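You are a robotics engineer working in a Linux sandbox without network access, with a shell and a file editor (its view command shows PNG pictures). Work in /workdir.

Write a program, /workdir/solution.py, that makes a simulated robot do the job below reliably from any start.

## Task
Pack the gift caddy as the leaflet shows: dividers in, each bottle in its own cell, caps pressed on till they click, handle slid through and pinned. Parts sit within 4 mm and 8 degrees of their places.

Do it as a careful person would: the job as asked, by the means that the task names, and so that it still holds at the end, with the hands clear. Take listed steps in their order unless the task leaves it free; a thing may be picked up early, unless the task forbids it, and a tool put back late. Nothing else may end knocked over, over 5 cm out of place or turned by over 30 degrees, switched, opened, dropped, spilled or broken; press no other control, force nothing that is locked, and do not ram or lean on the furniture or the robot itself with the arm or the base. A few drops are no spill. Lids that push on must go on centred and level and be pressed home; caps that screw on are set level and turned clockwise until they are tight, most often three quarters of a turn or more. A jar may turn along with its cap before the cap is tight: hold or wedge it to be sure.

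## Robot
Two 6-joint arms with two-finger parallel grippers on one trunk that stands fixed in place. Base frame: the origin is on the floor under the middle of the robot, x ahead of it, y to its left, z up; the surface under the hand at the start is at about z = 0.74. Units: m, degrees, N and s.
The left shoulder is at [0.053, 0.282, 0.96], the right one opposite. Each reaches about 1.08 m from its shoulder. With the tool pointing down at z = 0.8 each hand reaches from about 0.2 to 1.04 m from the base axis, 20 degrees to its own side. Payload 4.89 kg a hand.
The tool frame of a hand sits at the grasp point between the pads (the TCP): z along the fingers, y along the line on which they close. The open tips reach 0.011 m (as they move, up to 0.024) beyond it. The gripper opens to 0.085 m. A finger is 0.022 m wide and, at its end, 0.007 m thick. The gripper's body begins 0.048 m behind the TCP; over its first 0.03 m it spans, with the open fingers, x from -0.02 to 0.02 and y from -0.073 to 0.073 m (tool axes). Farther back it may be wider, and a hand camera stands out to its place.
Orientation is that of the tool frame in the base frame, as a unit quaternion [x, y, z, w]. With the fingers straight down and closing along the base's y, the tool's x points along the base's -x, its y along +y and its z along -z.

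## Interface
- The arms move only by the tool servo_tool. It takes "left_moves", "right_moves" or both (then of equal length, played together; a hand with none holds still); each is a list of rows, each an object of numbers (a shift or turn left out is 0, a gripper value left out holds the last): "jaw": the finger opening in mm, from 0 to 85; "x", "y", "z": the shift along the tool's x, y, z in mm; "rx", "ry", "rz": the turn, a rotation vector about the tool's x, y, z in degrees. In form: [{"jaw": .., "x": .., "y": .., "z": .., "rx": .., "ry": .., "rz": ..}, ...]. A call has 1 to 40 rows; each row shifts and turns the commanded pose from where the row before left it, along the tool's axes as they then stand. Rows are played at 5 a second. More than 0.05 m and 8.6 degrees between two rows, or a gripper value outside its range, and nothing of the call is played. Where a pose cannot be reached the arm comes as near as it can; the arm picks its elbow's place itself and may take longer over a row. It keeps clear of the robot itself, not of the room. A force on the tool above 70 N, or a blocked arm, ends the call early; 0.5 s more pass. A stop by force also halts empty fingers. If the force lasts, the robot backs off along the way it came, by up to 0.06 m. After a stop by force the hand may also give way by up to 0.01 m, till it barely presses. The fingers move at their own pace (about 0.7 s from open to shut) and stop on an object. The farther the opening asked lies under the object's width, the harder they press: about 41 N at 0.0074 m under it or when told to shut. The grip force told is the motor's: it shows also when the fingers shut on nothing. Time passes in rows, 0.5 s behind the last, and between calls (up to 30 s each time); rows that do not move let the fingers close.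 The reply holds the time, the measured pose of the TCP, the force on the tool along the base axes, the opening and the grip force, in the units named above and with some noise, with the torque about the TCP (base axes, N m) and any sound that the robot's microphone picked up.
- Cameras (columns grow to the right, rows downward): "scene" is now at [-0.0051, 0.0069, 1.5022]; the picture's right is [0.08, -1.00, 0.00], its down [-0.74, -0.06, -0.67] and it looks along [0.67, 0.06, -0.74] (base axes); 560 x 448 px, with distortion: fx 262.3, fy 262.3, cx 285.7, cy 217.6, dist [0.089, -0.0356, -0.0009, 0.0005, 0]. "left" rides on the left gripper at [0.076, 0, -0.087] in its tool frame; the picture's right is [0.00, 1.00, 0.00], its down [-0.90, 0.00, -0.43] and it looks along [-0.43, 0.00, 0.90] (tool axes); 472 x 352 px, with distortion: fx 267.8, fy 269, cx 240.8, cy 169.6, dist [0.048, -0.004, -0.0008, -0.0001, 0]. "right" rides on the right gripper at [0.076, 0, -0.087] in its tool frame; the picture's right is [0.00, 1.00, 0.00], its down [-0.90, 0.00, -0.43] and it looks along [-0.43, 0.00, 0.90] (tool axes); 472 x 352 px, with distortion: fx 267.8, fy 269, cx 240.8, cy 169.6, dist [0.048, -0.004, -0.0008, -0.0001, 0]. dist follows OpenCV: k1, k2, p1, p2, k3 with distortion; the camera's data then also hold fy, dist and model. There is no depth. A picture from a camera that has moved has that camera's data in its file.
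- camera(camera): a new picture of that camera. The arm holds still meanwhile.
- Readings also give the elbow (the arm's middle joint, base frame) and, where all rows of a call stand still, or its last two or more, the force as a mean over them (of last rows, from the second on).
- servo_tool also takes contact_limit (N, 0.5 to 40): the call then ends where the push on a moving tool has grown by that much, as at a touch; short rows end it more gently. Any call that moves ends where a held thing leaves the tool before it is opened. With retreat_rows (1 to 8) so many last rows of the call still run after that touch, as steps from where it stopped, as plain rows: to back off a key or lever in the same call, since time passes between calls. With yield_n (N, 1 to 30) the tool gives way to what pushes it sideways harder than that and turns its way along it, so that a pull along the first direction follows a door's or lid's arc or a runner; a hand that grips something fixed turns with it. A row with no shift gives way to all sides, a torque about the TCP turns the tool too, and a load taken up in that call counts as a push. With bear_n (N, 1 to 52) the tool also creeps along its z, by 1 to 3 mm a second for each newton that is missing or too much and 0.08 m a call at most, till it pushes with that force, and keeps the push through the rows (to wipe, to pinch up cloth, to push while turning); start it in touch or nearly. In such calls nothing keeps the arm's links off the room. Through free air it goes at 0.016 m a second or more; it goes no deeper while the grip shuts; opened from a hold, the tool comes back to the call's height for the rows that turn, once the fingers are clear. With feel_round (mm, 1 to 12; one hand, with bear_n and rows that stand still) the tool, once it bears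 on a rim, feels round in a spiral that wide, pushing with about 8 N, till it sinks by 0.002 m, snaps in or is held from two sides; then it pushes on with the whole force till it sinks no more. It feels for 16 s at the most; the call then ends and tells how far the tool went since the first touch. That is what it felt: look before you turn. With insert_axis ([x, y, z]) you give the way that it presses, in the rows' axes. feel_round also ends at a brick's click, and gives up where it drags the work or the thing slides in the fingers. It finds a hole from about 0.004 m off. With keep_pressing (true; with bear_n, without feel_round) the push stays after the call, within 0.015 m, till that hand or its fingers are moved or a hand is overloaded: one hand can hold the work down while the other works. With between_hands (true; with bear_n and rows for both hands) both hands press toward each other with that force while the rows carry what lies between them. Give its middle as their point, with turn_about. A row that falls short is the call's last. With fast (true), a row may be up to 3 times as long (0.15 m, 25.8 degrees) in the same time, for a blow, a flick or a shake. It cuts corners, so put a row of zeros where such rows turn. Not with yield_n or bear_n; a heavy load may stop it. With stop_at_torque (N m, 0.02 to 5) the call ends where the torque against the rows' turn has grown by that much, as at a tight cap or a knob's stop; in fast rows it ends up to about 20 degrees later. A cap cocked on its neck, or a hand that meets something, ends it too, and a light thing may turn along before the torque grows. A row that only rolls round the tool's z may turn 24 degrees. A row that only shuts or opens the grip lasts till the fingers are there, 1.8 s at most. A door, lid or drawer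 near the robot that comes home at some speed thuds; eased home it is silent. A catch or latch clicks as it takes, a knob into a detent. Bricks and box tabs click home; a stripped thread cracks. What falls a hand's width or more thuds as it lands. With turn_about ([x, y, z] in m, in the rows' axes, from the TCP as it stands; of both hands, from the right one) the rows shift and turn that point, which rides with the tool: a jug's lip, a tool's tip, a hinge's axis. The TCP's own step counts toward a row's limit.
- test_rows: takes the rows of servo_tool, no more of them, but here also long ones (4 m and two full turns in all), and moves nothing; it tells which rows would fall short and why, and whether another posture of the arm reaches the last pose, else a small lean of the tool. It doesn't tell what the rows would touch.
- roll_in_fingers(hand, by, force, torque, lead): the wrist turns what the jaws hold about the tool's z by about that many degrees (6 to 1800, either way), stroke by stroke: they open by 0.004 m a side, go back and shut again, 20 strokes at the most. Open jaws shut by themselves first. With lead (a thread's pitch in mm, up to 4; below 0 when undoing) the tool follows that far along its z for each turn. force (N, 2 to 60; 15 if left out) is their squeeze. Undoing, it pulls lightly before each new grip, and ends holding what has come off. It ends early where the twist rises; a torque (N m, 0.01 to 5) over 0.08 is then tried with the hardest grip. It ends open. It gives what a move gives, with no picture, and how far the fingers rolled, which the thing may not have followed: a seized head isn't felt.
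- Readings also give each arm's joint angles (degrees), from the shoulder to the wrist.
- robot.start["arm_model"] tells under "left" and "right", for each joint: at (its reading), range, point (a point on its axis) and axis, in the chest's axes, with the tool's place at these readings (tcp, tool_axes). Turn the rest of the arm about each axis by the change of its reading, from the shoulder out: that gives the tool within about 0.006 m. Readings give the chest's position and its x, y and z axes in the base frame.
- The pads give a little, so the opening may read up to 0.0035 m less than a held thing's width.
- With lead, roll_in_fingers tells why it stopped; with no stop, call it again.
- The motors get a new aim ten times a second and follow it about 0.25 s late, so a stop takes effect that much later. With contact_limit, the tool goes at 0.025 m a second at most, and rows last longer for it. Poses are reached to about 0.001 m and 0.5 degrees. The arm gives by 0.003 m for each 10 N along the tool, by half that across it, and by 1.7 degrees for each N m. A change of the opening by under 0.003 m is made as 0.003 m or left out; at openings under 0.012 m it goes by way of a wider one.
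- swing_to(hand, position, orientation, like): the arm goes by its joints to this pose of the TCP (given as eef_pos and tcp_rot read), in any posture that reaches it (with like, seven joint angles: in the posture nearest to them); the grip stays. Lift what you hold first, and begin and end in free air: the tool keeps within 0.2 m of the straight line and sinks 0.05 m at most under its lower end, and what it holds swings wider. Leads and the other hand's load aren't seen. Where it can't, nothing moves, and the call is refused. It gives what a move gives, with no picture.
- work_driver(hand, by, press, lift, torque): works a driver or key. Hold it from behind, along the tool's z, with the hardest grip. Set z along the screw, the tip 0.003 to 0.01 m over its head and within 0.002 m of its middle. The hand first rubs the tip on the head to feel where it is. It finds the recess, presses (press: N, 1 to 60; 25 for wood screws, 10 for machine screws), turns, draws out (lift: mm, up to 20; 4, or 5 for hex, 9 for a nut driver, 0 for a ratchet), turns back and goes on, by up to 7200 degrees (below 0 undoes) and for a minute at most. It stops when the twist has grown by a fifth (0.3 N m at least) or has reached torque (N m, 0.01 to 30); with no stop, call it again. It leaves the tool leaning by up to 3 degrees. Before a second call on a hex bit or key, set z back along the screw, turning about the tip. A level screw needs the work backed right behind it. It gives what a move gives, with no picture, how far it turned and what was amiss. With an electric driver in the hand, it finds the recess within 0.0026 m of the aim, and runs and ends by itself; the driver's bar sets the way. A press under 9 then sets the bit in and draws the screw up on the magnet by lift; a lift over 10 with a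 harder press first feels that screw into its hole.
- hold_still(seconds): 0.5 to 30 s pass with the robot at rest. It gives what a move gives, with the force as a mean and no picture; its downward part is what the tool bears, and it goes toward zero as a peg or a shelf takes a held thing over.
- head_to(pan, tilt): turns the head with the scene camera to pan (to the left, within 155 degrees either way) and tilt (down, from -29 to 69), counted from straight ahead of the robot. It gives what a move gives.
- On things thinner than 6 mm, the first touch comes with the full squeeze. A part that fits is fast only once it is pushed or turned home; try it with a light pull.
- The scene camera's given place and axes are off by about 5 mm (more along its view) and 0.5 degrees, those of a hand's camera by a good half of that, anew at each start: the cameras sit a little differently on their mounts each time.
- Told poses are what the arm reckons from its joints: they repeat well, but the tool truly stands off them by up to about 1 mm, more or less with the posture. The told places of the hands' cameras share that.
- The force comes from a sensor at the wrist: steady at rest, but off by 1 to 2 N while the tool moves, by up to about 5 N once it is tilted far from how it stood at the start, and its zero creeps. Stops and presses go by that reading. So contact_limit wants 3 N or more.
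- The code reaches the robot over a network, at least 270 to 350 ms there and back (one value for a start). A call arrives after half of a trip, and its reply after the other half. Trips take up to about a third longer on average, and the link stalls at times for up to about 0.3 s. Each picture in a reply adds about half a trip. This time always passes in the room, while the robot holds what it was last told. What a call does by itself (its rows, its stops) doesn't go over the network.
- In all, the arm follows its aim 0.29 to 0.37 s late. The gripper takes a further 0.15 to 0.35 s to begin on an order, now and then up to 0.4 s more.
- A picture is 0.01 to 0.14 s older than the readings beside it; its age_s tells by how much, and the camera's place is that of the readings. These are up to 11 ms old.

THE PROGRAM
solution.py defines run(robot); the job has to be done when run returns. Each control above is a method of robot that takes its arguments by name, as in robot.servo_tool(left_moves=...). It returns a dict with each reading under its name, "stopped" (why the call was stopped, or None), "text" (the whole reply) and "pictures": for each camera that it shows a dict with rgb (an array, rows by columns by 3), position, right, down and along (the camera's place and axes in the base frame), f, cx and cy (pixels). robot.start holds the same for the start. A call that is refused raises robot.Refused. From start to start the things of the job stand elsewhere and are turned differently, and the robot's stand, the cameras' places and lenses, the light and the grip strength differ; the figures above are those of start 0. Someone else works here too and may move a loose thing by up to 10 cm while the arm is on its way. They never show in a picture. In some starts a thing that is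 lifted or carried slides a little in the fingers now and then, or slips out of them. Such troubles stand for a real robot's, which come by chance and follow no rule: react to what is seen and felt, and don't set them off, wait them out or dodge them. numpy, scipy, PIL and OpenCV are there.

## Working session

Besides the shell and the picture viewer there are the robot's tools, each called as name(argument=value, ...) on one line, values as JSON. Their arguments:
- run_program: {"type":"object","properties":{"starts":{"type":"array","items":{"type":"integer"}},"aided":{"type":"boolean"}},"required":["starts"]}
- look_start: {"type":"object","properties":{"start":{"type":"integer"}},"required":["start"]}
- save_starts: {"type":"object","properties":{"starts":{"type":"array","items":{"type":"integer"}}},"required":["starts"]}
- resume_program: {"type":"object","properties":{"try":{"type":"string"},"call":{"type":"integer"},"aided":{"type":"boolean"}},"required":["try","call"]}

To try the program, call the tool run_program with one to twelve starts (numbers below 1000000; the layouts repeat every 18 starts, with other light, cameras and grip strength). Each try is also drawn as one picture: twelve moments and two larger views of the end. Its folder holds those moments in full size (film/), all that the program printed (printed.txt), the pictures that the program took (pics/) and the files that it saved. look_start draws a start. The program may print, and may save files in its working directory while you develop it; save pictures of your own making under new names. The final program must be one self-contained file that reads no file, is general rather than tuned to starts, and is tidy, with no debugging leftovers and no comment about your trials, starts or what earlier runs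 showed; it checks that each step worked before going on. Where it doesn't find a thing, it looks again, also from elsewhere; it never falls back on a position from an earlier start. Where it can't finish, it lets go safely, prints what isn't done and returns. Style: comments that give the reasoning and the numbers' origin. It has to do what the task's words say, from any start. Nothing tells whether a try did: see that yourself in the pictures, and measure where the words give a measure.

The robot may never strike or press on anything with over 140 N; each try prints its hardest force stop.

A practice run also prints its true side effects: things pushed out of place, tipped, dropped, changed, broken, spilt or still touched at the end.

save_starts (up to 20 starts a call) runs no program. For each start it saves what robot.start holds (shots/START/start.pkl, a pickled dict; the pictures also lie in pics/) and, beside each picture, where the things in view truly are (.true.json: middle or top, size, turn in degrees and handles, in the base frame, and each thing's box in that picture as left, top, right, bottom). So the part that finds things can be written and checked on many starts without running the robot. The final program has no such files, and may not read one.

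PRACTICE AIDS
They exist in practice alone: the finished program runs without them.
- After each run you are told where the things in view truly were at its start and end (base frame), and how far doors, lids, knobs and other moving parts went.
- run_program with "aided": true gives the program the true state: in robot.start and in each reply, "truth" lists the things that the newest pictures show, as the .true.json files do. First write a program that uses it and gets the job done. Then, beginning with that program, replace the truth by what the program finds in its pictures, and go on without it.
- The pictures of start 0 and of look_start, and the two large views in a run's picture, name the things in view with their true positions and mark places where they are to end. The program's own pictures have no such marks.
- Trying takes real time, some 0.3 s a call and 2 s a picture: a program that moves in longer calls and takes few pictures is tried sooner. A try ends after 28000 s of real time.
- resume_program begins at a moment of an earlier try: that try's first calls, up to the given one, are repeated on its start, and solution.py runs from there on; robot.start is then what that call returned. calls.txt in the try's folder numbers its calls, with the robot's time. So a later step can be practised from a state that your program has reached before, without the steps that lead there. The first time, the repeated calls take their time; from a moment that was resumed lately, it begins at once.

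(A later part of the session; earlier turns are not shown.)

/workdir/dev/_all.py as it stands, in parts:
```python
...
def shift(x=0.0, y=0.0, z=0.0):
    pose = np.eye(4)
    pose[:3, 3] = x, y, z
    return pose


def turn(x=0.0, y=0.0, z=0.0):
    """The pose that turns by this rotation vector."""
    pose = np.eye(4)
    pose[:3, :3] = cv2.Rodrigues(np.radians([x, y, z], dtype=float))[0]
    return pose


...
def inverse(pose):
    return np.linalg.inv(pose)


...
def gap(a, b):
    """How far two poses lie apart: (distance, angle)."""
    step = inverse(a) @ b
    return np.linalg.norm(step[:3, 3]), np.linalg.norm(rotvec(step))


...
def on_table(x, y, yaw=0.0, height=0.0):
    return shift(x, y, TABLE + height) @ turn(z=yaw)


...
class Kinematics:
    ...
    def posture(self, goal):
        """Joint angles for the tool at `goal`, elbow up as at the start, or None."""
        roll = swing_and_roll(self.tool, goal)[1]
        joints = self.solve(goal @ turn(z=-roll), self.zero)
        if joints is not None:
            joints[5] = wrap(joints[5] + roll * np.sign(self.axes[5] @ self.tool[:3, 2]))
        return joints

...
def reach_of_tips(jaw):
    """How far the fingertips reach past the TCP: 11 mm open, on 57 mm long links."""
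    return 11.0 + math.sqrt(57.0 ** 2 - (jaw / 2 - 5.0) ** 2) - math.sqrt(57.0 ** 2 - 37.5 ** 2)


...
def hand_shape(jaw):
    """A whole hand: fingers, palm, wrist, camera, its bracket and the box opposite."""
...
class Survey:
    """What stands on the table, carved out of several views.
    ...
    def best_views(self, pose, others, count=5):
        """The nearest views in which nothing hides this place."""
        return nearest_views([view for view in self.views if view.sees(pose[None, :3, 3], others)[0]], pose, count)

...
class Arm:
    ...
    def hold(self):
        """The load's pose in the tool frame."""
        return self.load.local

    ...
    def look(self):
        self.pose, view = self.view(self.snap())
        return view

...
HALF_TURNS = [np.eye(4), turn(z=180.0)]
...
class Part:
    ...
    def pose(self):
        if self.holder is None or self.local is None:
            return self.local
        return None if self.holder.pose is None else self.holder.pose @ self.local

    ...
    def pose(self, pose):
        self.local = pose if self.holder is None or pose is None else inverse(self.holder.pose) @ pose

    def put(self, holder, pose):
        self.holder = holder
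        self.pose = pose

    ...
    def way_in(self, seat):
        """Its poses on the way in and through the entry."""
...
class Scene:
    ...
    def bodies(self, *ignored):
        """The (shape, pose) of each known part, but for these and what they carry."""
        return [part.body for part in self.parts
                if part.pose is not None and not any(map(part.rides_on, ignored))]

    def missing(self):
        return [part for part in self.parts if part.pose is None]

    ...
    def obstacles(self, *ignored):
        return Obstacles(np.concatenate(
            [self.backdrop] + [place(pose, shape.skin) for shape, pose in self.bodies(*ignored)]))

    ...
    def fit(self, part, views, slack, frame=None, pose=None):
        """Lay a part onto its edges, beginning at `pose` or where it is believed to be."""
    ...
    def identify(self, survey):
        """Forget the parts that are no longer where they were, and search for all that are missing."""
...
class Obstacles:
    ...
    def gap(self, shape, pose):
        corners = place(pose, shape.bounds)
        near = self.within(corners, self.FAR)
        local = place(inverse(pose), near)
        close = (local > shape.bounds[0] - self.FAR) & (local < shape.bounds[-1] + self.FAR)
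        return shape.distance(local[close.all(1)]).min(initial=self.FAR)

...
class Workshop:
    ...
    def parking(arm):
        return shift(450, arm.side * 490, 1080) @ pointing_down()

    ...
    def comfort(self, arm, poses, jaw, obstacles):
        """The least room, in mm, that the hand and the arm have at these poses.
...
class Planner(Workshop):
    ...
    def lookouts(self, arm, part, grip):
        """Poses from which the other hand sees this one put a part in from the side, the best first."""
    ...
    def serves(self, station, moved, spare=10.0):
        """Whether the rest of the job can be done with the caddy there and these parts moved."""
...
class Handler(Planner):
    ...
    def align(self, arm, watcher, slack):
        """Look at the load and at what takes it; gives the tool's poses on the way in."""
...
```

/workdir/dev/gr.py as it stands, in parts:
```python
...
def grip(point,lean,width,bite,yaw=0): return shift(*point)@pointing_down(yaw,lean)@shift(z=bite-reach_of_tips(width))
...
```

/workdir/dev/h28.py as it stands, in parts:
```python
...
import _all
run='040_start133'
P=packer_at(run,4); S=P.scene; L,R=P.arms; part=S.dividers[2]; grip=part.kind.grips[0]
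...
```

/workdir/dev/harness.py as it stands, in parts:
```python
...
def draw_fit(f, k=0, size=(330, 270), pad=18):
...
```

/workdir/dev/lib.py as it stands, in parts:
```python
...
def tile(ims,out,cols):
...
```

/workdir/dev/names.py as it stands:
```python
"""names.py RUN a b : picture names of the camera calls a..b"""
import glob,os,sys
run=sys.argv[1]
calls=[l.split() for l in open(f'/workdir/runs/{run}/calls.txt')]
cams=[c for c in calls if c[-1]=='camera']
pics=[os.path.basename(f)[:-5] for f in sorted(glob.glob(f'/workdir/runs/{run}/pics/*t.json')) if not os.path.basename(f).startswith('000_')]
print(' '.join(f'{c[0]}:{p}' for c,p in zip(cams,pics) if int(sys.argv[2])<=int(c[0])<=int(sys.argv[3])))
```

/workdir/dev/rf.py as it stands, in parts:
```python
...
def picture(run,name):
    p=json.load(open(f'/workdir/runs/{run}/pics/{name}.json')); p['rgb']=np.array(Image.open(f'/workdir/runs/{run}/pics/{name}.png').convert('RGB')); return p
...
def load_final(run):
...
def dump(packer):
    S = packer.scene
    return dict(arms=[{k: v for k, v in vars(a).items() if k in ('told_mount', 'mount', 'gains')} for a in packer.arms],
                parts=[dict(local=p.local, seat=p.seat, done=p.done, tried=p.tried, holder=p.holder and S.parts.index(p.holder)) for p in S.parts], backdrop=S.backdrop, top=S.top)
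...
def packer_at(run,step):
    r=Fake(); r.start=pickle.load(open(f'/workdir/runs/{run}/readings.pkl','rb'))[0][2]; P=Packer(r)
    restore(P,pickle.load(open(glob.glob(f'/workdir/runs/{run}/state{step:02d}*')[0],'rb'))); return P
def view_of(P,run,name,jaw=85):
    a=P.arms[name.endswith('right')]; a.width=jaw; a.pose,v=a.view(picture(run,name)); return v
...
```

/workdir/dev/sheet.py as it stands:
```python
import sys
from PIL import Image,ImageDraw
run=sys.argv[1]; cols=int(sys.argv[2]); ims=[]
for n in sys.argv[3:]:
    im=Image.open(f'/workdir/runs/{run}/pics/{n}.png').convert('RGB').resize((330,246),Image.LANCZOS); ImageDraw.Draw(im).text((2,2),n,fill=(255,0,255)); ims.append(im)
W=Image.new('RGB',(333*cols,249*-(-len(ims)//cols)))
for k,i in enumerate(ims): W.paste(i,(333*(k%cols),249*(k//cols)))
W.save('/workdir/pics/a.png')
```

View /workdir/pics/a.png

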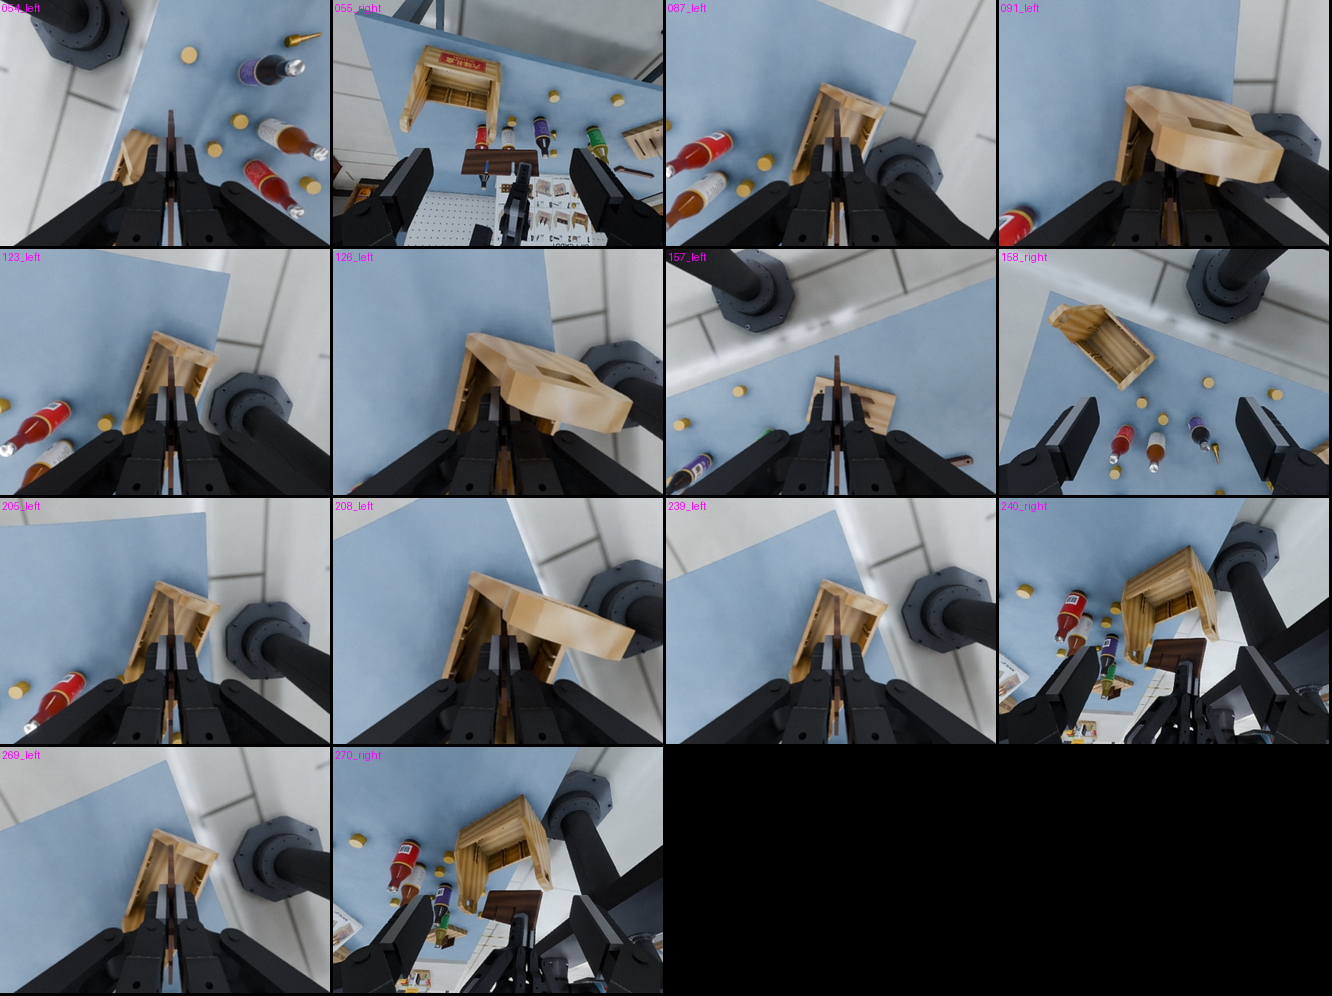

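```bash
cd /workdir/dev && cat > h30.py <<'E'
from rf import *
run='040_start137'
P=load_final(run); S=P.scene
print([p.name for p in S.missing()],six(S.caddy.pose),[six(inverse(a.told_mount)@a.mount) for a in P.arms])
pickle.dump(dump(P),open(f'/workdir/runs/{run}/state01_call22.pkl','wb'))
pickle.dump([('start',{},{k:v for k,v in P.robot.start.items() if k!='pictures'})],open(f'/workdir/runs/{run}/readings.pkl','wb'))
E
python3 h30.py
cat > h31.py <<'E'
from rf import *
import _all
run='040_start137'
P=packer_at(run,1); S=P.scene; L,R=P.arms; part=S.dividers[0]; grip=part.kind.grips[0]
L.load,L.grip=part,grip; part.holder,part.local=L,inverse(grip.pose); L.width=3
def sv(names):
    views=[]
    for n in names.split():
        v=view_of(P,run,n,3 if n.endswith('left') else 85)
        if n.endswith('left'): v.hands.append(part.body)
        views.append(v)
    s=Survey(views); S.caddy.pose=None; L.pose=P.parking(L); S.identify(s); print('survey',six(S.caddy.pose),[p.name for p in S.missing()])
    return s
names={}; ims=[]
def show(p,f):
    print('   ',p.name,round(f.share,2),f.count,f.expected,[len(o.points) for o in f.outlines],six(inverse(L.pose)@f.pose@grip.pose) if p is part else six(f.pose))
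    for k in range(len(f.outlines)): ims.append(draw_fit(f,size=(300,300),vi=k,pad=25))
for a in P.arms: a.snap=lambda a=a: picture(run,names[a.name])
sv('061_left 062_right 064_left 065_right 068_left 069_right 071_left 072_right 075_left 076_right 078_left 079_right 082_left 083_right')
pickle.dump(S.caddy.pose,open('/tmp/c137.pkl','wb'))
_all.show=show
for l,slack,sb in (('087_left',P.PUSHED,1),('091_left',P.UNMOVED,1)):
    names.update(left=l); P.setbacks=sb; L.width=3
    L.look()
    part.seat=min((part.seat@t for t in HALF_TURNS),key=lambda s:gap(S.caddy.pose@s,part.pose)[1])
    try: P.align(L,None,slack)
    except Failed as e: print(e)
    print(l,'caddy',six(S.caddy.pose),'hold',six(L.hold@grip.pose),'off',six(inverse(S.caddy.pose@part.seat)@part.pose))
tile(ims,'/workdir/pics/a.png',4)
E
python3 h31.py; sed -n 37,78p ../runs/040_start137/calls.txt | tr '\n' ';'
```

```text
[] [830.37 193.15 740.    -0.    -0.   -90.56] [array([-0.59,  0.48, -0.16, -0.05, -0.32, -0.05]), array([-0.45,  1.73,  4.55,  0.05, -0.05, -0.09])]
survey [ 532.95 -304.91  740.      0.      0.    -89.85] []
    caddy 0.97 244 252 [252] [ 533.28 -303.83  740.14   -0.05    0.06  -89.88]
    long divider 0.91 100 110 [110] [ 0.02 -0.05  0.01 -0.07  0.    0.03]
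    long divider 0.94 103 110 [110] [-0.74 -0.05 -1.68 -0.03  4.23  0.03]
087_left caddy [ 533.28 -303.83  740.14   -0.05    0.06  -89.88] hold [ 0.02 -0.05  0.01 -0.07  0.    0.03] off [  1.12   0.58 173.16   0.01  -0.19  19.83]
    caddy 0.11 24 211 [211] [ 534.73 -304.67  740.89   -0.22    0.12  -89.83]
the caddy is not where it was
091_left caddy [ 533.28 -303.83  740.14   -0.05    0.06  -89.88] hold [ 0.02 -0.05  0.01 -0.07  0.    0.03] off [-1.08 -0.08 54.08  0.26  0.46 -0.06]
37 89.3 s servo_tool;38 91.9 s servo_tool;39 93.5 s servo_tool;40 95.8 s servo_tool;41 100.9 s servo_tool;42 103.7 s servo_tool;43 104.1 s camera;44 104.6 s camera;45 107.5 s servo_tool;46 112.2 s servo_tool;47 115.0 s servo_tool;48 115.3 s camera;49 115.7 s camera;50 118.7 s servo_tool;51 119.0 s camera;52 119.6 s camera;53 121.8 s servo_tool;54 122.1 s camera;55 122.6 s camera;56 124.7 s servo_tool;57 125.1 s camera;58 125.6 s camera;59 129.0 s servo_tool;60 129.3 s camera;61 129.9 s camera;62 132.8 s servo_tool;63 133.2 s camera;64 133.7 s camera;65 135.9 s servo_tool;66 136.2 s camera;67 136.7 s camera;68 139.7 s servo_tool;69 151.7 s servo_tool;70 152.4 s camera;71 155.2 s servo_tool;72 161.3 s servo_tool;73 161.6 s camera;74 167.8 s servo_tool;75 169.9 s servo_tool;76 175.1 s servo_tool;77 177.7 s servo_tool;78 178.0 s camera;
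```

View /workdir/pics/a.png

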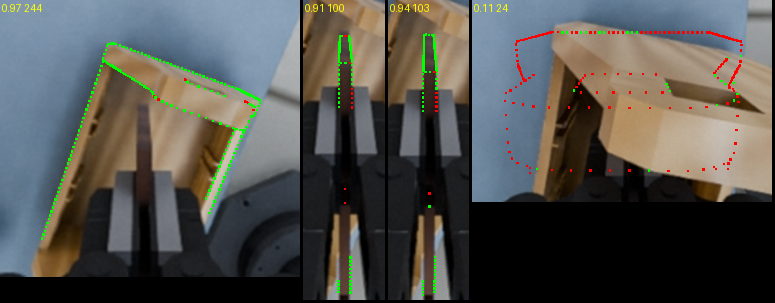

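```bash
cd /workdir/dev && cat > h32.py <<'E'
from rf import *
import _all
run='040_start137'
P=packer_at(run,1); S=P.scene; L,R=P.arms; part=S.dividers[0]; grip=part.kind.grips[0]
L.load,L.grip=part,grip; part.holder,part.local=L,inverse(grip.pose); L.width=3
ims=[]
for l,r,c in (('054_left','055_right',(533,-304,-90)),('239_left','240_right',(532,-313,-132)),('269_left','270_right',(532,-313,-132))):
    own=view_of(P,run,l,3); side=view_of(P,run,r); side.hands.append((hand_shape(3),L.pose)); S.caddy.pose=on_table(*c)
    part.local=inverse(grip.pose); pads=L.pose@shift(z=reach_of_tips(3)-8)
    w=S.fit(S.caddy,[side],P.PUSHED); print('whole',w.share,six(w.pose))
    o=S.fit(S.caddy,[own],P.PUSHED); print('own',o.share,six(o.pose))
    if l!='054_left': side.pose=o.pose@inverse(w.pose)@side.pose
    n=S.fit(part,[own,side],(1,.3,1,.15,.15,.15),pads); ims.append(draw_fit(n,size=(400,300),vi=1,pad=25))
    fs=[S.fit(part,[own,side],(3,.3,4,.3,5,.3),pads,part.pose@shift(x,0,z)@turn(y=t)) for x in (-6,0,6) for z in (-12,-6,0,6) for t in (-16,-8,0,8,16)]
    f=max(fs,key=lambda f:f.share); print(l,n.share,f.share,six(inverse(L.pose)@f.pose@grip.pose),six(inverse(part.pose)@f.pose))
    ims.append(draw_fit(f,size=(400,300),vi=1,pad=25))
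tile(ims,'/workdir/pics/a.png',2)
E
python3 h32.py
```

```text
whole 0.9581993569131833 [ 533.82 -304.79  738.54   -0.04    0.03  -89.9 ]
own 0.9523809523809523 [ 533.53 -305.01  740.18    0.07   -0.04  -89.65]
054_left 0.675146771037182 0.869140625 [-2.01 -0.04  0.96 -0.09  3.84  0.02] [ 1.96 -0.01 -3.95 -0.08 -3.84 -0.04]
whole 0.9515885022692889 [ 532.19 -312.14  739.62    0.03   -0.06 -132.29]
own 0.8976377952755905 [ 532.81 -312.46  740.34    0.05    0.05 -132.42]
239_left 0.41431670281995664 0.6165413533834586 [-10.55  -0.87 -15.28  -0.86  21.77   0.12] [  8.76   0.19   1.41  -0.8  -21.77  -0.33]
whole 0.9470499243570348 [ 532.05 -312.31  739.61    0.05   -0.08 -132.29]
own 0.9444444444444444 [ 533.05 -312.68  740.24    0.18   -0.3  -132.41]
269_left 0.3977777777777778 0.5669456066945606 [-3.13 -0.28 -4.23 -0.14 14.22  0.36] [ 10.31   0.44  -4.74  -0.05 -14.22  -0.39]
```

View /workdir/pics/a.png

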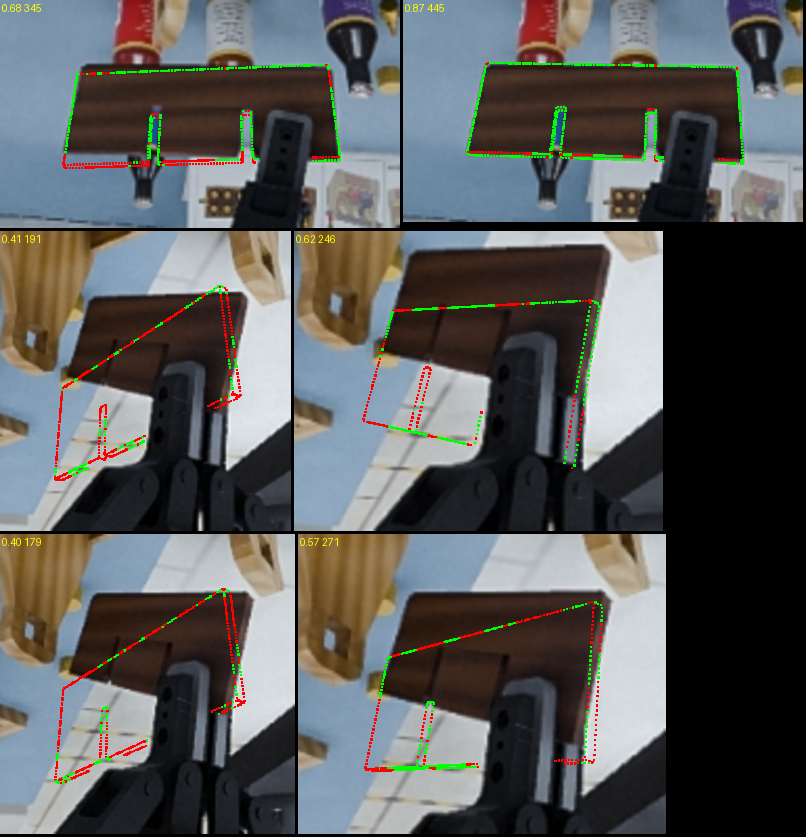

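```bash
cd /workdir/dev; cat > h33.py <<'E'
from rf import *
import _all
run='040_start137'
P=packer_at(run,1); S=P.scene; L,R=P.arms
for a in P.arms: a.pose=P.parking(a); a.joints=a.kinematics.posture(a.pose); a.width=85
L.width=3
for c in ((552,-209,-90),(533,-304,-90),(532,-313,-132)):
  S.caddy.pose=on_table(*c); print(c,'serves',P.serves(S.caddy.pose,{},6.0))
  for part in S.dividers:
    grip=part.kind.grips[0]; s0=part.seat
    for arm in P.arms:
      out=[]
      for t in HALF_TURNS:
        part.seat=s0@t
        room=P.comfort(arm,[p@grip.pose for p in part.way_in(part.seat)[::-1]],10,S.obstacles(part))
        n=[]
        for P.setbacks in (0,1):
            t0=time.time(); n.append(len(list(P.lookouts(arm,part,grip))))
        out.append((round(room,1),n))
      print('  ',part.name,arm.name,out,round(time.time()-t0,2))
    part.seat=s0
E
python3 h33.py; cd ..; ls runs/*/log.txt | wc -l; for f in runs/03[23]*/log.txt; do awk -v f=$f '/=== step/{if(s!=""&&(s==2||s==3||s==4||s==18||s==19)&&n==0)print f,s; s=$NF;n=0} /lookout/{n++}' $f; done
```

```text
(552, -209, -90) serves True
   long divider left [(np.float64(7.4), [5, 0]), (np.float64(7.4), [8, 0])] 0.43
   long divider right [(np.float64(7.4), [7, 3]), (np.float64(7.4), [3, 0])] 0.48
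   short divider left [(np.float64(4.2), [32, 20]), (-90.0, [36, 20])] 0.37
   short divider right [(np.float64(4.2), [15, 11]), (np.float64(4.2), [13, 10])] 0.39
   short divider left [(np.float64(4.2), [15, 8]), (-90.0, [44, 31])] 0.42
   short divider right [(np.float64(2.3), [28, 23]), (np.float64(2.5), [29, 23])] 0.4
(533, -304, -90) serves False
   long divider left [(np.float64(7.4), [5, 0]), (-90.0, [5, 0])] 0.44
   long divider right [(np.float64(7.4), [4, 2]), (np.float64(7.4), [2, 0])] 0.5
   short divider left [(np.float64(4.2), [28, 14]), (-90.0, [48, 27])] 0.43
   short divider right [(np.float64(-4.3), [13, 8]), (np.float64(4.2), [11, 9])] 0.45
   short divider left [(np.float64(4.2), [9, 1]), (-90.0, [48, 30])] 0.46
   short divider right [(np.float64(1.4), [26, 22]), (np.float64(4.2), [26, 21])] 0.42
(532, -313, -132) serves False
   long divider left [(np.float64(7.4), [8, 0]), (np.float64(-0.7), [12, 3])] 0.41
   long divider right [(np.float64(7.4), [13, 7]), (np.float64(7.4), [9, 6])] 0.5
   short divider left [(np.float64(-0.4), [33, 17]), (-90.0, [47, 26])] 0.45
   short divider right [(np.float64(4.2), [2, 1]), (np.float64(4.2), [20, 20])] 0.38
   short divider left [(np.float64(2.5), [23, 12]), (-90.0, [32, 17])] 0.46
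   short divider right [(np.float64(4.2), [13, 8]), (np.float64(4.2), [26, 23])] 0.46
130
runs/032_start109/log.txt 19
```

```bash
cd /workdir/dev && cat > h29.py <<'E'
from rf import *
import _all
run='040_start133'
P=packer_at(run,4); S=P.scene; part=S.dividers[2]; nominal=part.pose
views=[view_of(P,run,n) for n in '108_left 109_right 111_left 112_right 114_left 115_right 118_left 119_right 121_left 122_right 124_left 125_right 127_left 129_right'.split()]
s=Survey(views); part.put(None,None)
ims=[]
def show(p,f):
    if p is part: print('   ',p.name,round(f.share,2),f.count,f.expected,min((six(inverse(nominal@t)@f.pose) for t in HALF_TURNS),key=lambda v:np.abs(v[3:]).sum()))
_all.show=show; _all.note=print
S.identify(s); print(part.holder and part.holder.name)
part.put(None,nominal)
vs=s.best_views(nominal@shift(z=40),S.bodies(part),8)
n=S.fit(part,vs,(1,1,1,0,1,1))
f=max((S.fit(part,vs,(12,1,8,0,4,0),None,nominal@shift(z=6)@turn(y=t)) for t in range(-24,25,8)),key=lambda f:f.share)
tile([draw_fit(f,size=(300,220),vi=k,pad=25) for k in range(len(f.outlines))],'/workdir/pics/a.png',4)
E
python3 h29.py
```

```text
  plate 0.08 -0.32 323 [587.11 369.67 787.76]
    short divider 0.64 717 1125 [12.61  6.84 13.31  4.42 -8.41  2.49]
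    short divider 0.6 726 1212 [  -5.39   -2.7    63.16    3.6  -172.08    6.75]
  spot pin 0.94 0.84 922 [901.67 453.37]
  spot pin 0.8 0.37 442 [902.25 416.69]
  spot pin 0.73 0.5 514 [920.87 436.22]
  spot pin 0.66 0.25 28 [ 853.87 -361.24]
rack
    short divider 0.47 462 978 [-0.59  0.33  0.76 -0.01  0.08 -0.92]
    short divider 0.49 708 1433 [  6.37   0.75  18.77   0.   -16.66  -0.  ]
    short divider 0.5 703 1407 [  9.13   0.98  17.23   0.   -13.22   0.  ]
    short divider 0.56 769 1365 [ 14.08   0.83  14.77   0.   -11.51  -0.  ]
    short divider 0.62 883 1418 [14.61  0.72 16.32  0.   -8.68 -0.  ]
    short divider 0.5 595 1185 [10.55  0.71 15.71  0.   -1.55  0.  ]
    short divider 0.5 564 1138 [ 2.59  0.06  3.   -0.   17.61 -0.  ]
    short divider 0.53 531 1010 [-3.71 -0.12 -1.03  0.   24.92  0.  ]
```

View /workdir/pics/a.png

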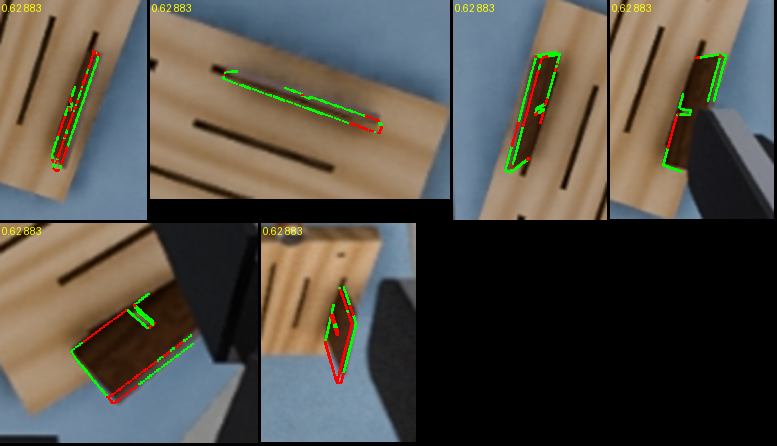

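```bash
cd /workdir && ls runs/*/log.pkl | wc -l; ls runs/*/log.pkl | sed 's/runs.//;s/.log.pkl//' | tr '\n' ' '; echo; grep -c "plate" runs/*/log.txt | grep -v ":0" | tr '\n' ' '; cat dev/h15.py; grep -h -A2 " plate " runs/03*/log.txt | grep fit | awk '{print $6}' | cut -d/ -f1 | sort -n | tr '\n' ' '; df -h /workdir | tail -1
```

```text
74
005_start2 006_start0 006_start1 006_start11 006_start3 006_start5 006_start7 007_start0 008_start0 008_start11 008_start7 009_start7 010_start0 011_start1 011_start10 011_start12 011_start2 011_start5 020_start55 021_start65 023_start74 024_start74 025_start74 026_start70 027_start80 027_start81 027_start82 027_start83 027_start84 027_start85 027_start86 027_start87 027_start88 027_start89 027_start90 027_start91 028_start88 029_start88 030_start80 030_start81 030_start82 030_start83 030_start84 030_start86 030_start87 030_start89 031_start80 032_start100 032_start101 032_start102 032_start109 032_start92 032_start93 032_start94 032_start95 032_start96 032_start97 032_start98 032_start99 033_start103 033_start104 033_start105 033_start106 033_start107 033_start108 033_start110 033_start111 033_start113 033_start115 033_start116 033_start117 037_start124 038_start121 039_start121 
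runs/028_start88/log.txt:5 runs/029_start88/log.txt:34 runs/030_start80/log.txt:1 runs/030_start81/log.txt:1 runs/030_start82/log.txt:1 runs/030_start83/log.txt:1 runs/030_start84/log.txt:2 runs/030_start86/log.txt:1 runs/030_start87/log.txt:1 runs/030_start89/log.txt:3 runs/031_start80/log.txt:2 runs/032_start98/log.txt:1 runs/032_start99/log.txt:2 runs/033_start111/log.txt:2 """h15.py RUN STEP FIRSTCALL dividerIdx : fallen-divider search on one survey"""
from rl import *
import _all
def go(run,step,first,idx,out=None,loaded=None):
    log,views,_=loaded or load_run(run)
    st=pickle.load(open(glob.glob(f'/workdir/runs/{run}/state{step:02d}*')[0],'rb')); S=Scene()
    for p,v in zip(S.parts,st['parts']): vars(p).update(v); p.holder=None if v['holder'] is None else S.parts[v['holder']]
    vs=[views[k] for k in sorted(views) if k>=first][:14]; sv=Survey(vs); d=S.parts[idx]; was=d.pose; d.put(None,None)
    _all.note=lambda *a:print(*a); _all.show=lambda part,fit:print('    fit',round(fit.share,2),fit.count,six(inverse(part.pose)@fit.pose))
    t=time.time(); pose=S.spot_fallen(sv,d)
    print(run,first,d.name,'->',None if pose is None else (place(pose,(0,0,25)),pose[2,:3],six(inverse(was)@pose)),f'{time.time()-t:.1f}s')
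    if pose is not None and out is not None: out+=[overlay(v,d.kind.shape,pose,290) for v in sv.best_views(pose@shift(z=25),[],4)]
if __name__=='__main__':
    ims=[]; L=load_run(sys.argv[1])
    for first in sys.argv[3].split(','): go(sys.argv[1],int(sys.argv[2]),int(first),int(sys.argv[4]),ims,L)
    if ims: tile(ims,'/workdir/pics/a.png',4)
0.00 0.00 0.19 0.24 0.26 0.27 0.27 0.30 0.40 0.44 0.55 0.55 0.62 0.63 0.65 0.67 0.67 0.67 0.67 0.68 0.71 0.72 0.73 0.74 0.75 0.75 0.76 0.76 0.81 0.82 0.83 0.83 0.84 0.85 0.87 0.89 /dev/vda        252G   13G   69G  16% /
```

```bash
cd /workdir && for r in 028_start88 030_start80 030_start81 030_start82 030_start83 030_start84 030_start86 030_start87 030_start89 031_start80 032_start98 032_start99 033_start111; do echo "== $r"; awk '/=== step/{s=$NF} / plate /{printf "step %s %s %s %s %s", s,$1,$4,$5,$7" "$8" "$9" "$10; n=2; next} n>0&&/fit/{printf " %s",$6; n--; if(n==0)print ""} /see_askew/{print}' runs/$r/log.txt; echo; done | grep -v '^$'; grep -l "divider slipped" runs/*/log.txt runs/*/printed.txt | cut -d/ -f2 | sort -u | tr '\n' ' '
```

```text
== 028_start88
step 2 [99 0.87 -0.63 [720.4 403.4 776.4]  0.90/1376 0.75/997
step 2 [124 0.86 -0.63 [720.9 403.3 775. ] 0.84/1415 0.72/1129
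step 2 [149 0.86 -0.63 [720.8 403. 774.5]  0.82/1403 0.68/1069
step 2 [179 0.88 -0.64 [720.6 403.6 775.9]  0.80/1488 0.73/1849
step 2 [204 0.88 -0.64 [720.6 403.1 775.2]  0.81/1486 0.74/1106
== 030_start80
step 4 [110 1.05 -0.69 [637.6 384.2 741.3]  0.76/1265 0.84/1409
== 030_start81
step 4 [110 0.99 -0.59 [574.6 551.9 762.5]  0.87/690 0.81/640
== 030_start82
step 3 [102 1.05 -0.71 [586.1 200.5 742.9]  0.75/1333 0.67/1192
== 030_start83
step 3 [89 1.05 -0.67 [654.6 162.5 741.5]  0.62/891 0.73/1061
== 030_start84
step 2 [69 0.07 -0.18 [ 863.9 -520.6 803.8] 0.27/76 0.19/54
step 2 [69 0.06 -0.15 [589.5 447.5 789.6]  0.30/409 0.27/375
== 030_start86
step 3 [89 0.85 -0.53 [513.1 505.8 742.7]  0.76/598 0.65/520
== 030_start87
step 4 [129 0.06 -0.18 [ 883.4 -565.5 764.3] 0.63/163 0.67/176
== 030_start89
step 4 [98 1.02 -0.6 [623.4 489.1 749.5]  0.00/0 0.00/0
step 4 [98 0.03 -0.23 [1096.4 432. 777.3]  0.55/619 0.55/611
step 4 [120 1.23 -0.72 [622.3 484.6 764.6]  0.82/1475 0.89/1683
== 031_start80
step 4 [110 1.06 -0.69 [638.5 383.4 742.3]  0.71/1234 0.83/1400
step 4 [146 1.06 -0.7 [667.3 366.1 742.7]  0.75/1260 0.83/1396
== 032_start98
step 2 [67 1.02 -0.64 [610.4 299.6 741.2]  0.68/1181 0.85/1464
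== 032_start99
step 2 [70 0.06 -0.15 [608.9 454.6 804.1]  0.40/880 0.44/952
step 2 [70 0.05 -0.06 [1112.3 -49.5 791.7]  0.26/167 0.24/160
== 033_start111
step 4 [210 1.14 -0.74 [844.8 315.9 741.6]  0.72/1794 0.67/1653
step 4 [248 1.09 -0.71 [839.2 321.9 741.6]  0.67/1609 0.74/1807
011_start3 011_start4 016_start21 019_start57 027_start84 027_start88 030_start80 030_start81 030_start82 030_start83 030_start84 030_start86 030_start87 030_start89 032_start98 032_start99 033_start111 034_start125 040_start133 
```

```bash
cd /workdir && cat dev/capture.py dev/cases.py dev/ed.py dev/x_drop.py dev/x_stop.py; ls cases; cat dev/h24.py | head -40
```

```text
"""replay a run offline and save every Packer.see call as a test case"""
import sys,pickle,os,importlib.util,inspect,numpy as np
name=sys.argv[1]; d=f'/workdir/runs/{name}'
log=pickle.load(open(d+'/log.pkl','rb'))
os.makedirs('/tmp/rp_'+name,exist_ok=True); os.chdir('/tmp/rp_'+name)
spec=importlib.util.spec_from_file_location('sol',d+'/solution.py'); S=importlib.util.module_from_spec(spec); sys.modules['sol']=S; spec.loader.exec_module(S)
S.DEV['replay']=True; S.checkpoint=lambda *a:None; S.show=lambda *a:None
class R:
    class Refused(Exception): pass
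    start=log[0][2]; k=0
    def __getattr__(s,n):
        def call(**kw):
            R.k+=1; assert log[R.k][0]==n,(R.k,n); return log[R.k][2]
        return call
names={id(getattr(S,n)):n for n in 'CADDY LONG_DIVIDER SHORT_DIVIDER RACK BOTTLE CAP HANDLE PIN'.split()}
def code(shape):
    if id(shape) in names: return names[id(shape)]
    for j in range(86):
        if S.finger_shape(j) is shape: return ('finger',j)
        if len(shape.solids)>7 and S.hand_shape(j) is shape: return ('hand',j)
cases=[]; nominal={}
g=S.Packer.grasp
def grasp(self,arm,part,grip):
    g(self,arm,part,grip); nominal[arm.name]=(part.local.copy(),R.k)
S.Packer.grasp=grasp
F=S.Fit
class Fit(F):
    def __init__(s,shape,pose,views,slack,others=(),frame=None):
        F.__init__(s,shape,pose,views,slack,others,frame)
        st=[f.function for f in inspect.stack(0)[1:5]]
        if 'identify' in st or 'spot' in st or 'find_mount' in st or 'read_rack' in st or id(shape) not in names or 'fit_on_table' in st: return
        arm=[a for a in P[0].arms if a.load]
        c=dict(run=name,call=R.k,stack=st,shape=code(shape),pose=pose,slack=slack,frame=frame,result=s.pose,share=s.share,
               others=[(code(a),b) for a,b in others],views=[dict(rgb=v.rgb,colour_gain=v.colour.sum((0,1))/v.rgb.sum((0,1)),pose=v.pose.copy(),matrix=v.matrix,dist=v.dist,hands=[(code(a),b) for a,b in v.hands]) for v in views],
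               caddy=P[0].scene.caddy.pose)
        if arm: a=arm[0]; c.update(tool=a.pose,jaw=a.jaw,grip=a.grip.pose,nominal=nominal.get(a.name,(a.hold,R.k)),load=a.load.name)
        cases.append(c)
S.Fit=Fit; P=[]
i=S.Packer.__init__
def init(s,r): i(s,r); P.append(s)
S.Packer.__init__=init
S.run(R())
pickle.dump(cases,open(f'/workdir/cases/{name}.pkl','wb')); print(name,len(cases),R.k,len(log))
import sys; sys.path.insert(0,'/workdir/dev')
from lib import *
import _all
def shp(c): return getattr(_all,c) if isinstance(c,str) else (finger_shape if c[0]=='finger' else hand_shape)(c[1])
def views_of(c):
    out=[]
    for v in c['views']:
        m=v['matrix']; w=View(dict(rgb=v['rgb'],f=m[0,0],fy=m[1,1],cx=m[0,2],cy=m[1,2],dist=v['dist']),v['pose'],v['colour_gain'],[(shp(a),b) for a,b in v['hands']]); out.append(w)
    return out
def others_of(c): return [(shp(a),b) for a,b in c['others']]
def load(names,test):
    for n in names:
        seen=set()
        for c in pickle.load(open(f'/workdir/cases/{n}.pkl','rb')):
            if test(c) and (c['call'],c['shape']) not in seen: seen.add((c['call'],c['shape'])); yield c
R011=['011_start%d'%k for k in (2,3,5,6,8,9,10,12,14)]
import re
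def sub(f,a,b):
    p='/workdir/src/'+f; s=open(p).read(); assert s.count(a)==1,(f,a,s.count(a)); open(p,'w').write(s.replace(a,b))
def between(f,a,b,new):
    p='/workdir/src/'+f; s=open(p).read(); i=s.index(a); j=s.index(b,i) if b else len(s); open(p,'w').write(s[:i]+new+s[j:])

_steps = Packer.steps
Packer.steps = lambda self: _steps(self)[:5] + [self.clear_hands]
_fetch = Packer.fetch
def fetch(self, part):
    _fetch(self, part)
    rng = np.random.default_rng(int(abs(self.robot.start['right_eef_pos'][1]) * 1e4) + int(abs(self.robot.start['left_eef_pos'][0]) * 1e4) + SALT)
    k, u = rng.choice([0, 0, 1, 2]), rng.uniform(0.1, 0.8)
    if part is self.scene.dividers[k] and not DEV.get('dropped'):
        DEV['dropped'] = True
        arm = part.holder
        poses = [p for leg in self.route(arm, part.way_in(part.seat)[0] @ inverse(arm.hold)) for p in leg]
        poses = poses[:max(int(u * len(poses)), 1)]
        arm.follow([poses])
        note('DROP', part.name, round(u, 2), place(part.pose, (0, 0, 25)))
        print('DROP', part.name, round(u, 2), place(part.pose, (0, 0, 25)))
        arm.set_jaw(14.0)
        arm.set_jaw(0.0)
Packer.fetch = fetch
SALT = 0

_steps = Packer.steps
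Packer.steps = lambda self: _steps(self)[:5] + [self.clear_hands]
011_start10.pkl
011_start12.pkl
011_start13.pkl
011_start14.pkl
011_start2.pkl
011_start3.pkl
011_start5.pkl
011_start8.pkl
011_start9.pkl
012_start4.pkl
013_start4.pkl
from rf import *
run='034_start124'; P=packer_at(run,18); S=P.scene; ims=[]
names=[os.path.basename(f)[:-5] for f in sorted(glob.glob(f'/workdir/runs/{run}/pics/*t.json'))]
vs=[view_of(P,run,n) for n in names if 1<=int(n[:3])<=24]
for v in vs[::2]: ims.append(Image.fromarray(v.rgb).resize((300,224)))
s=Survey(vs); ims.append(Image.fromarray(np.uint8(255*s.solid[9.0][::-1,::-1])).convert('RGB').resize((300,224)))
tile(ims,'/workdir/pics/a.png',4)
print(len(S.backdrop), len(packer_at('034_start121',17).scene.backdrop))
g=[]
for d in sorted(glob.glob('/workdir/runs/0*_start*/state02*')):
    g+=[(round(float(a['gains'].mean()),2),d.split('/')[-2]) for a in pickle.load(open(d,'rb'))['arms']]
print(len(g),sorted(g)[:8],sorted(g)[-4:])
```

```bash
cd /workdir && for k in "long divider" "short divider" "handle" "pin"; do echo "== $k"; cat runs/03[23]*/log.txt runs/027*/log.txt | awk -v k="$k" '{a=b;b=c;c=$0} /hold vs grip/{ if (index(b," "k" ")) {match(a,/[01]\.[0-9][0-9]\//); n=substr(a,RSTART,4); match(b,/[01]\.[0-9][0-9]\//); f=substr(b,RSTART,4); print (n>f?n:f)}}' | sort -n | uniq -c | awk '{printf "%s:%s ",$2,$1}'; echo; done
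```

```text
== long divider
0.45:1 0.60:2 0.63:2 0.64:1 0.65:3 0.66:1 0.67:2 0.70:2 0.71:4 0.72:3 0.73:4 0.74:1 0.75:3 0.76:3 0.78:4 0.79:2 0.80:1 0.81:3 0.82:2 0.83:2 0.85:6 0.86:6 0.87:2 0.88:2 0.90:2 0.91:4 0.92:2 0.94:2 0.95:1 0.96:1 
== short divider
0.61:1 0.63:1 0.65:1 0.67:1 0.69:2 0.72:2 0.73:2 0.74:2 0.75:1 0.76:2 0.77:6 0.78:4 0.79:4 0.80:6 0.81:4 0.82:12 0.83:12 0.84:16 0.85:13 0.86:5 0.87:10 0.88:8 0.89:4 0.90:12 0.91:4 0.92:2 0.93:1 0.94:1 0.96:1 
== handle
0.74:1 0.79:2 0.82:2 0.83:1 0.84:2 0.86:2 0.87:5 0.88:7 0.89:7 0.90:4 0.91:4 0.92:7 0.93:9 0.94:6 0.95:6 0.96:4 0.97:1 0.98:2 
== pin
0.66:1 0.75:2 0.76:1 0.77:3 0.78:2 0.79:2 0.80:3 0.81:3 0.82:2 0.83:5 0.84:7 0.85:4 0.86:3 0.87:6 0.88:10 0.89:5 0.90:7 0.91:1 0.92:4 0.93:5 0.94:3 0.95:1 
```

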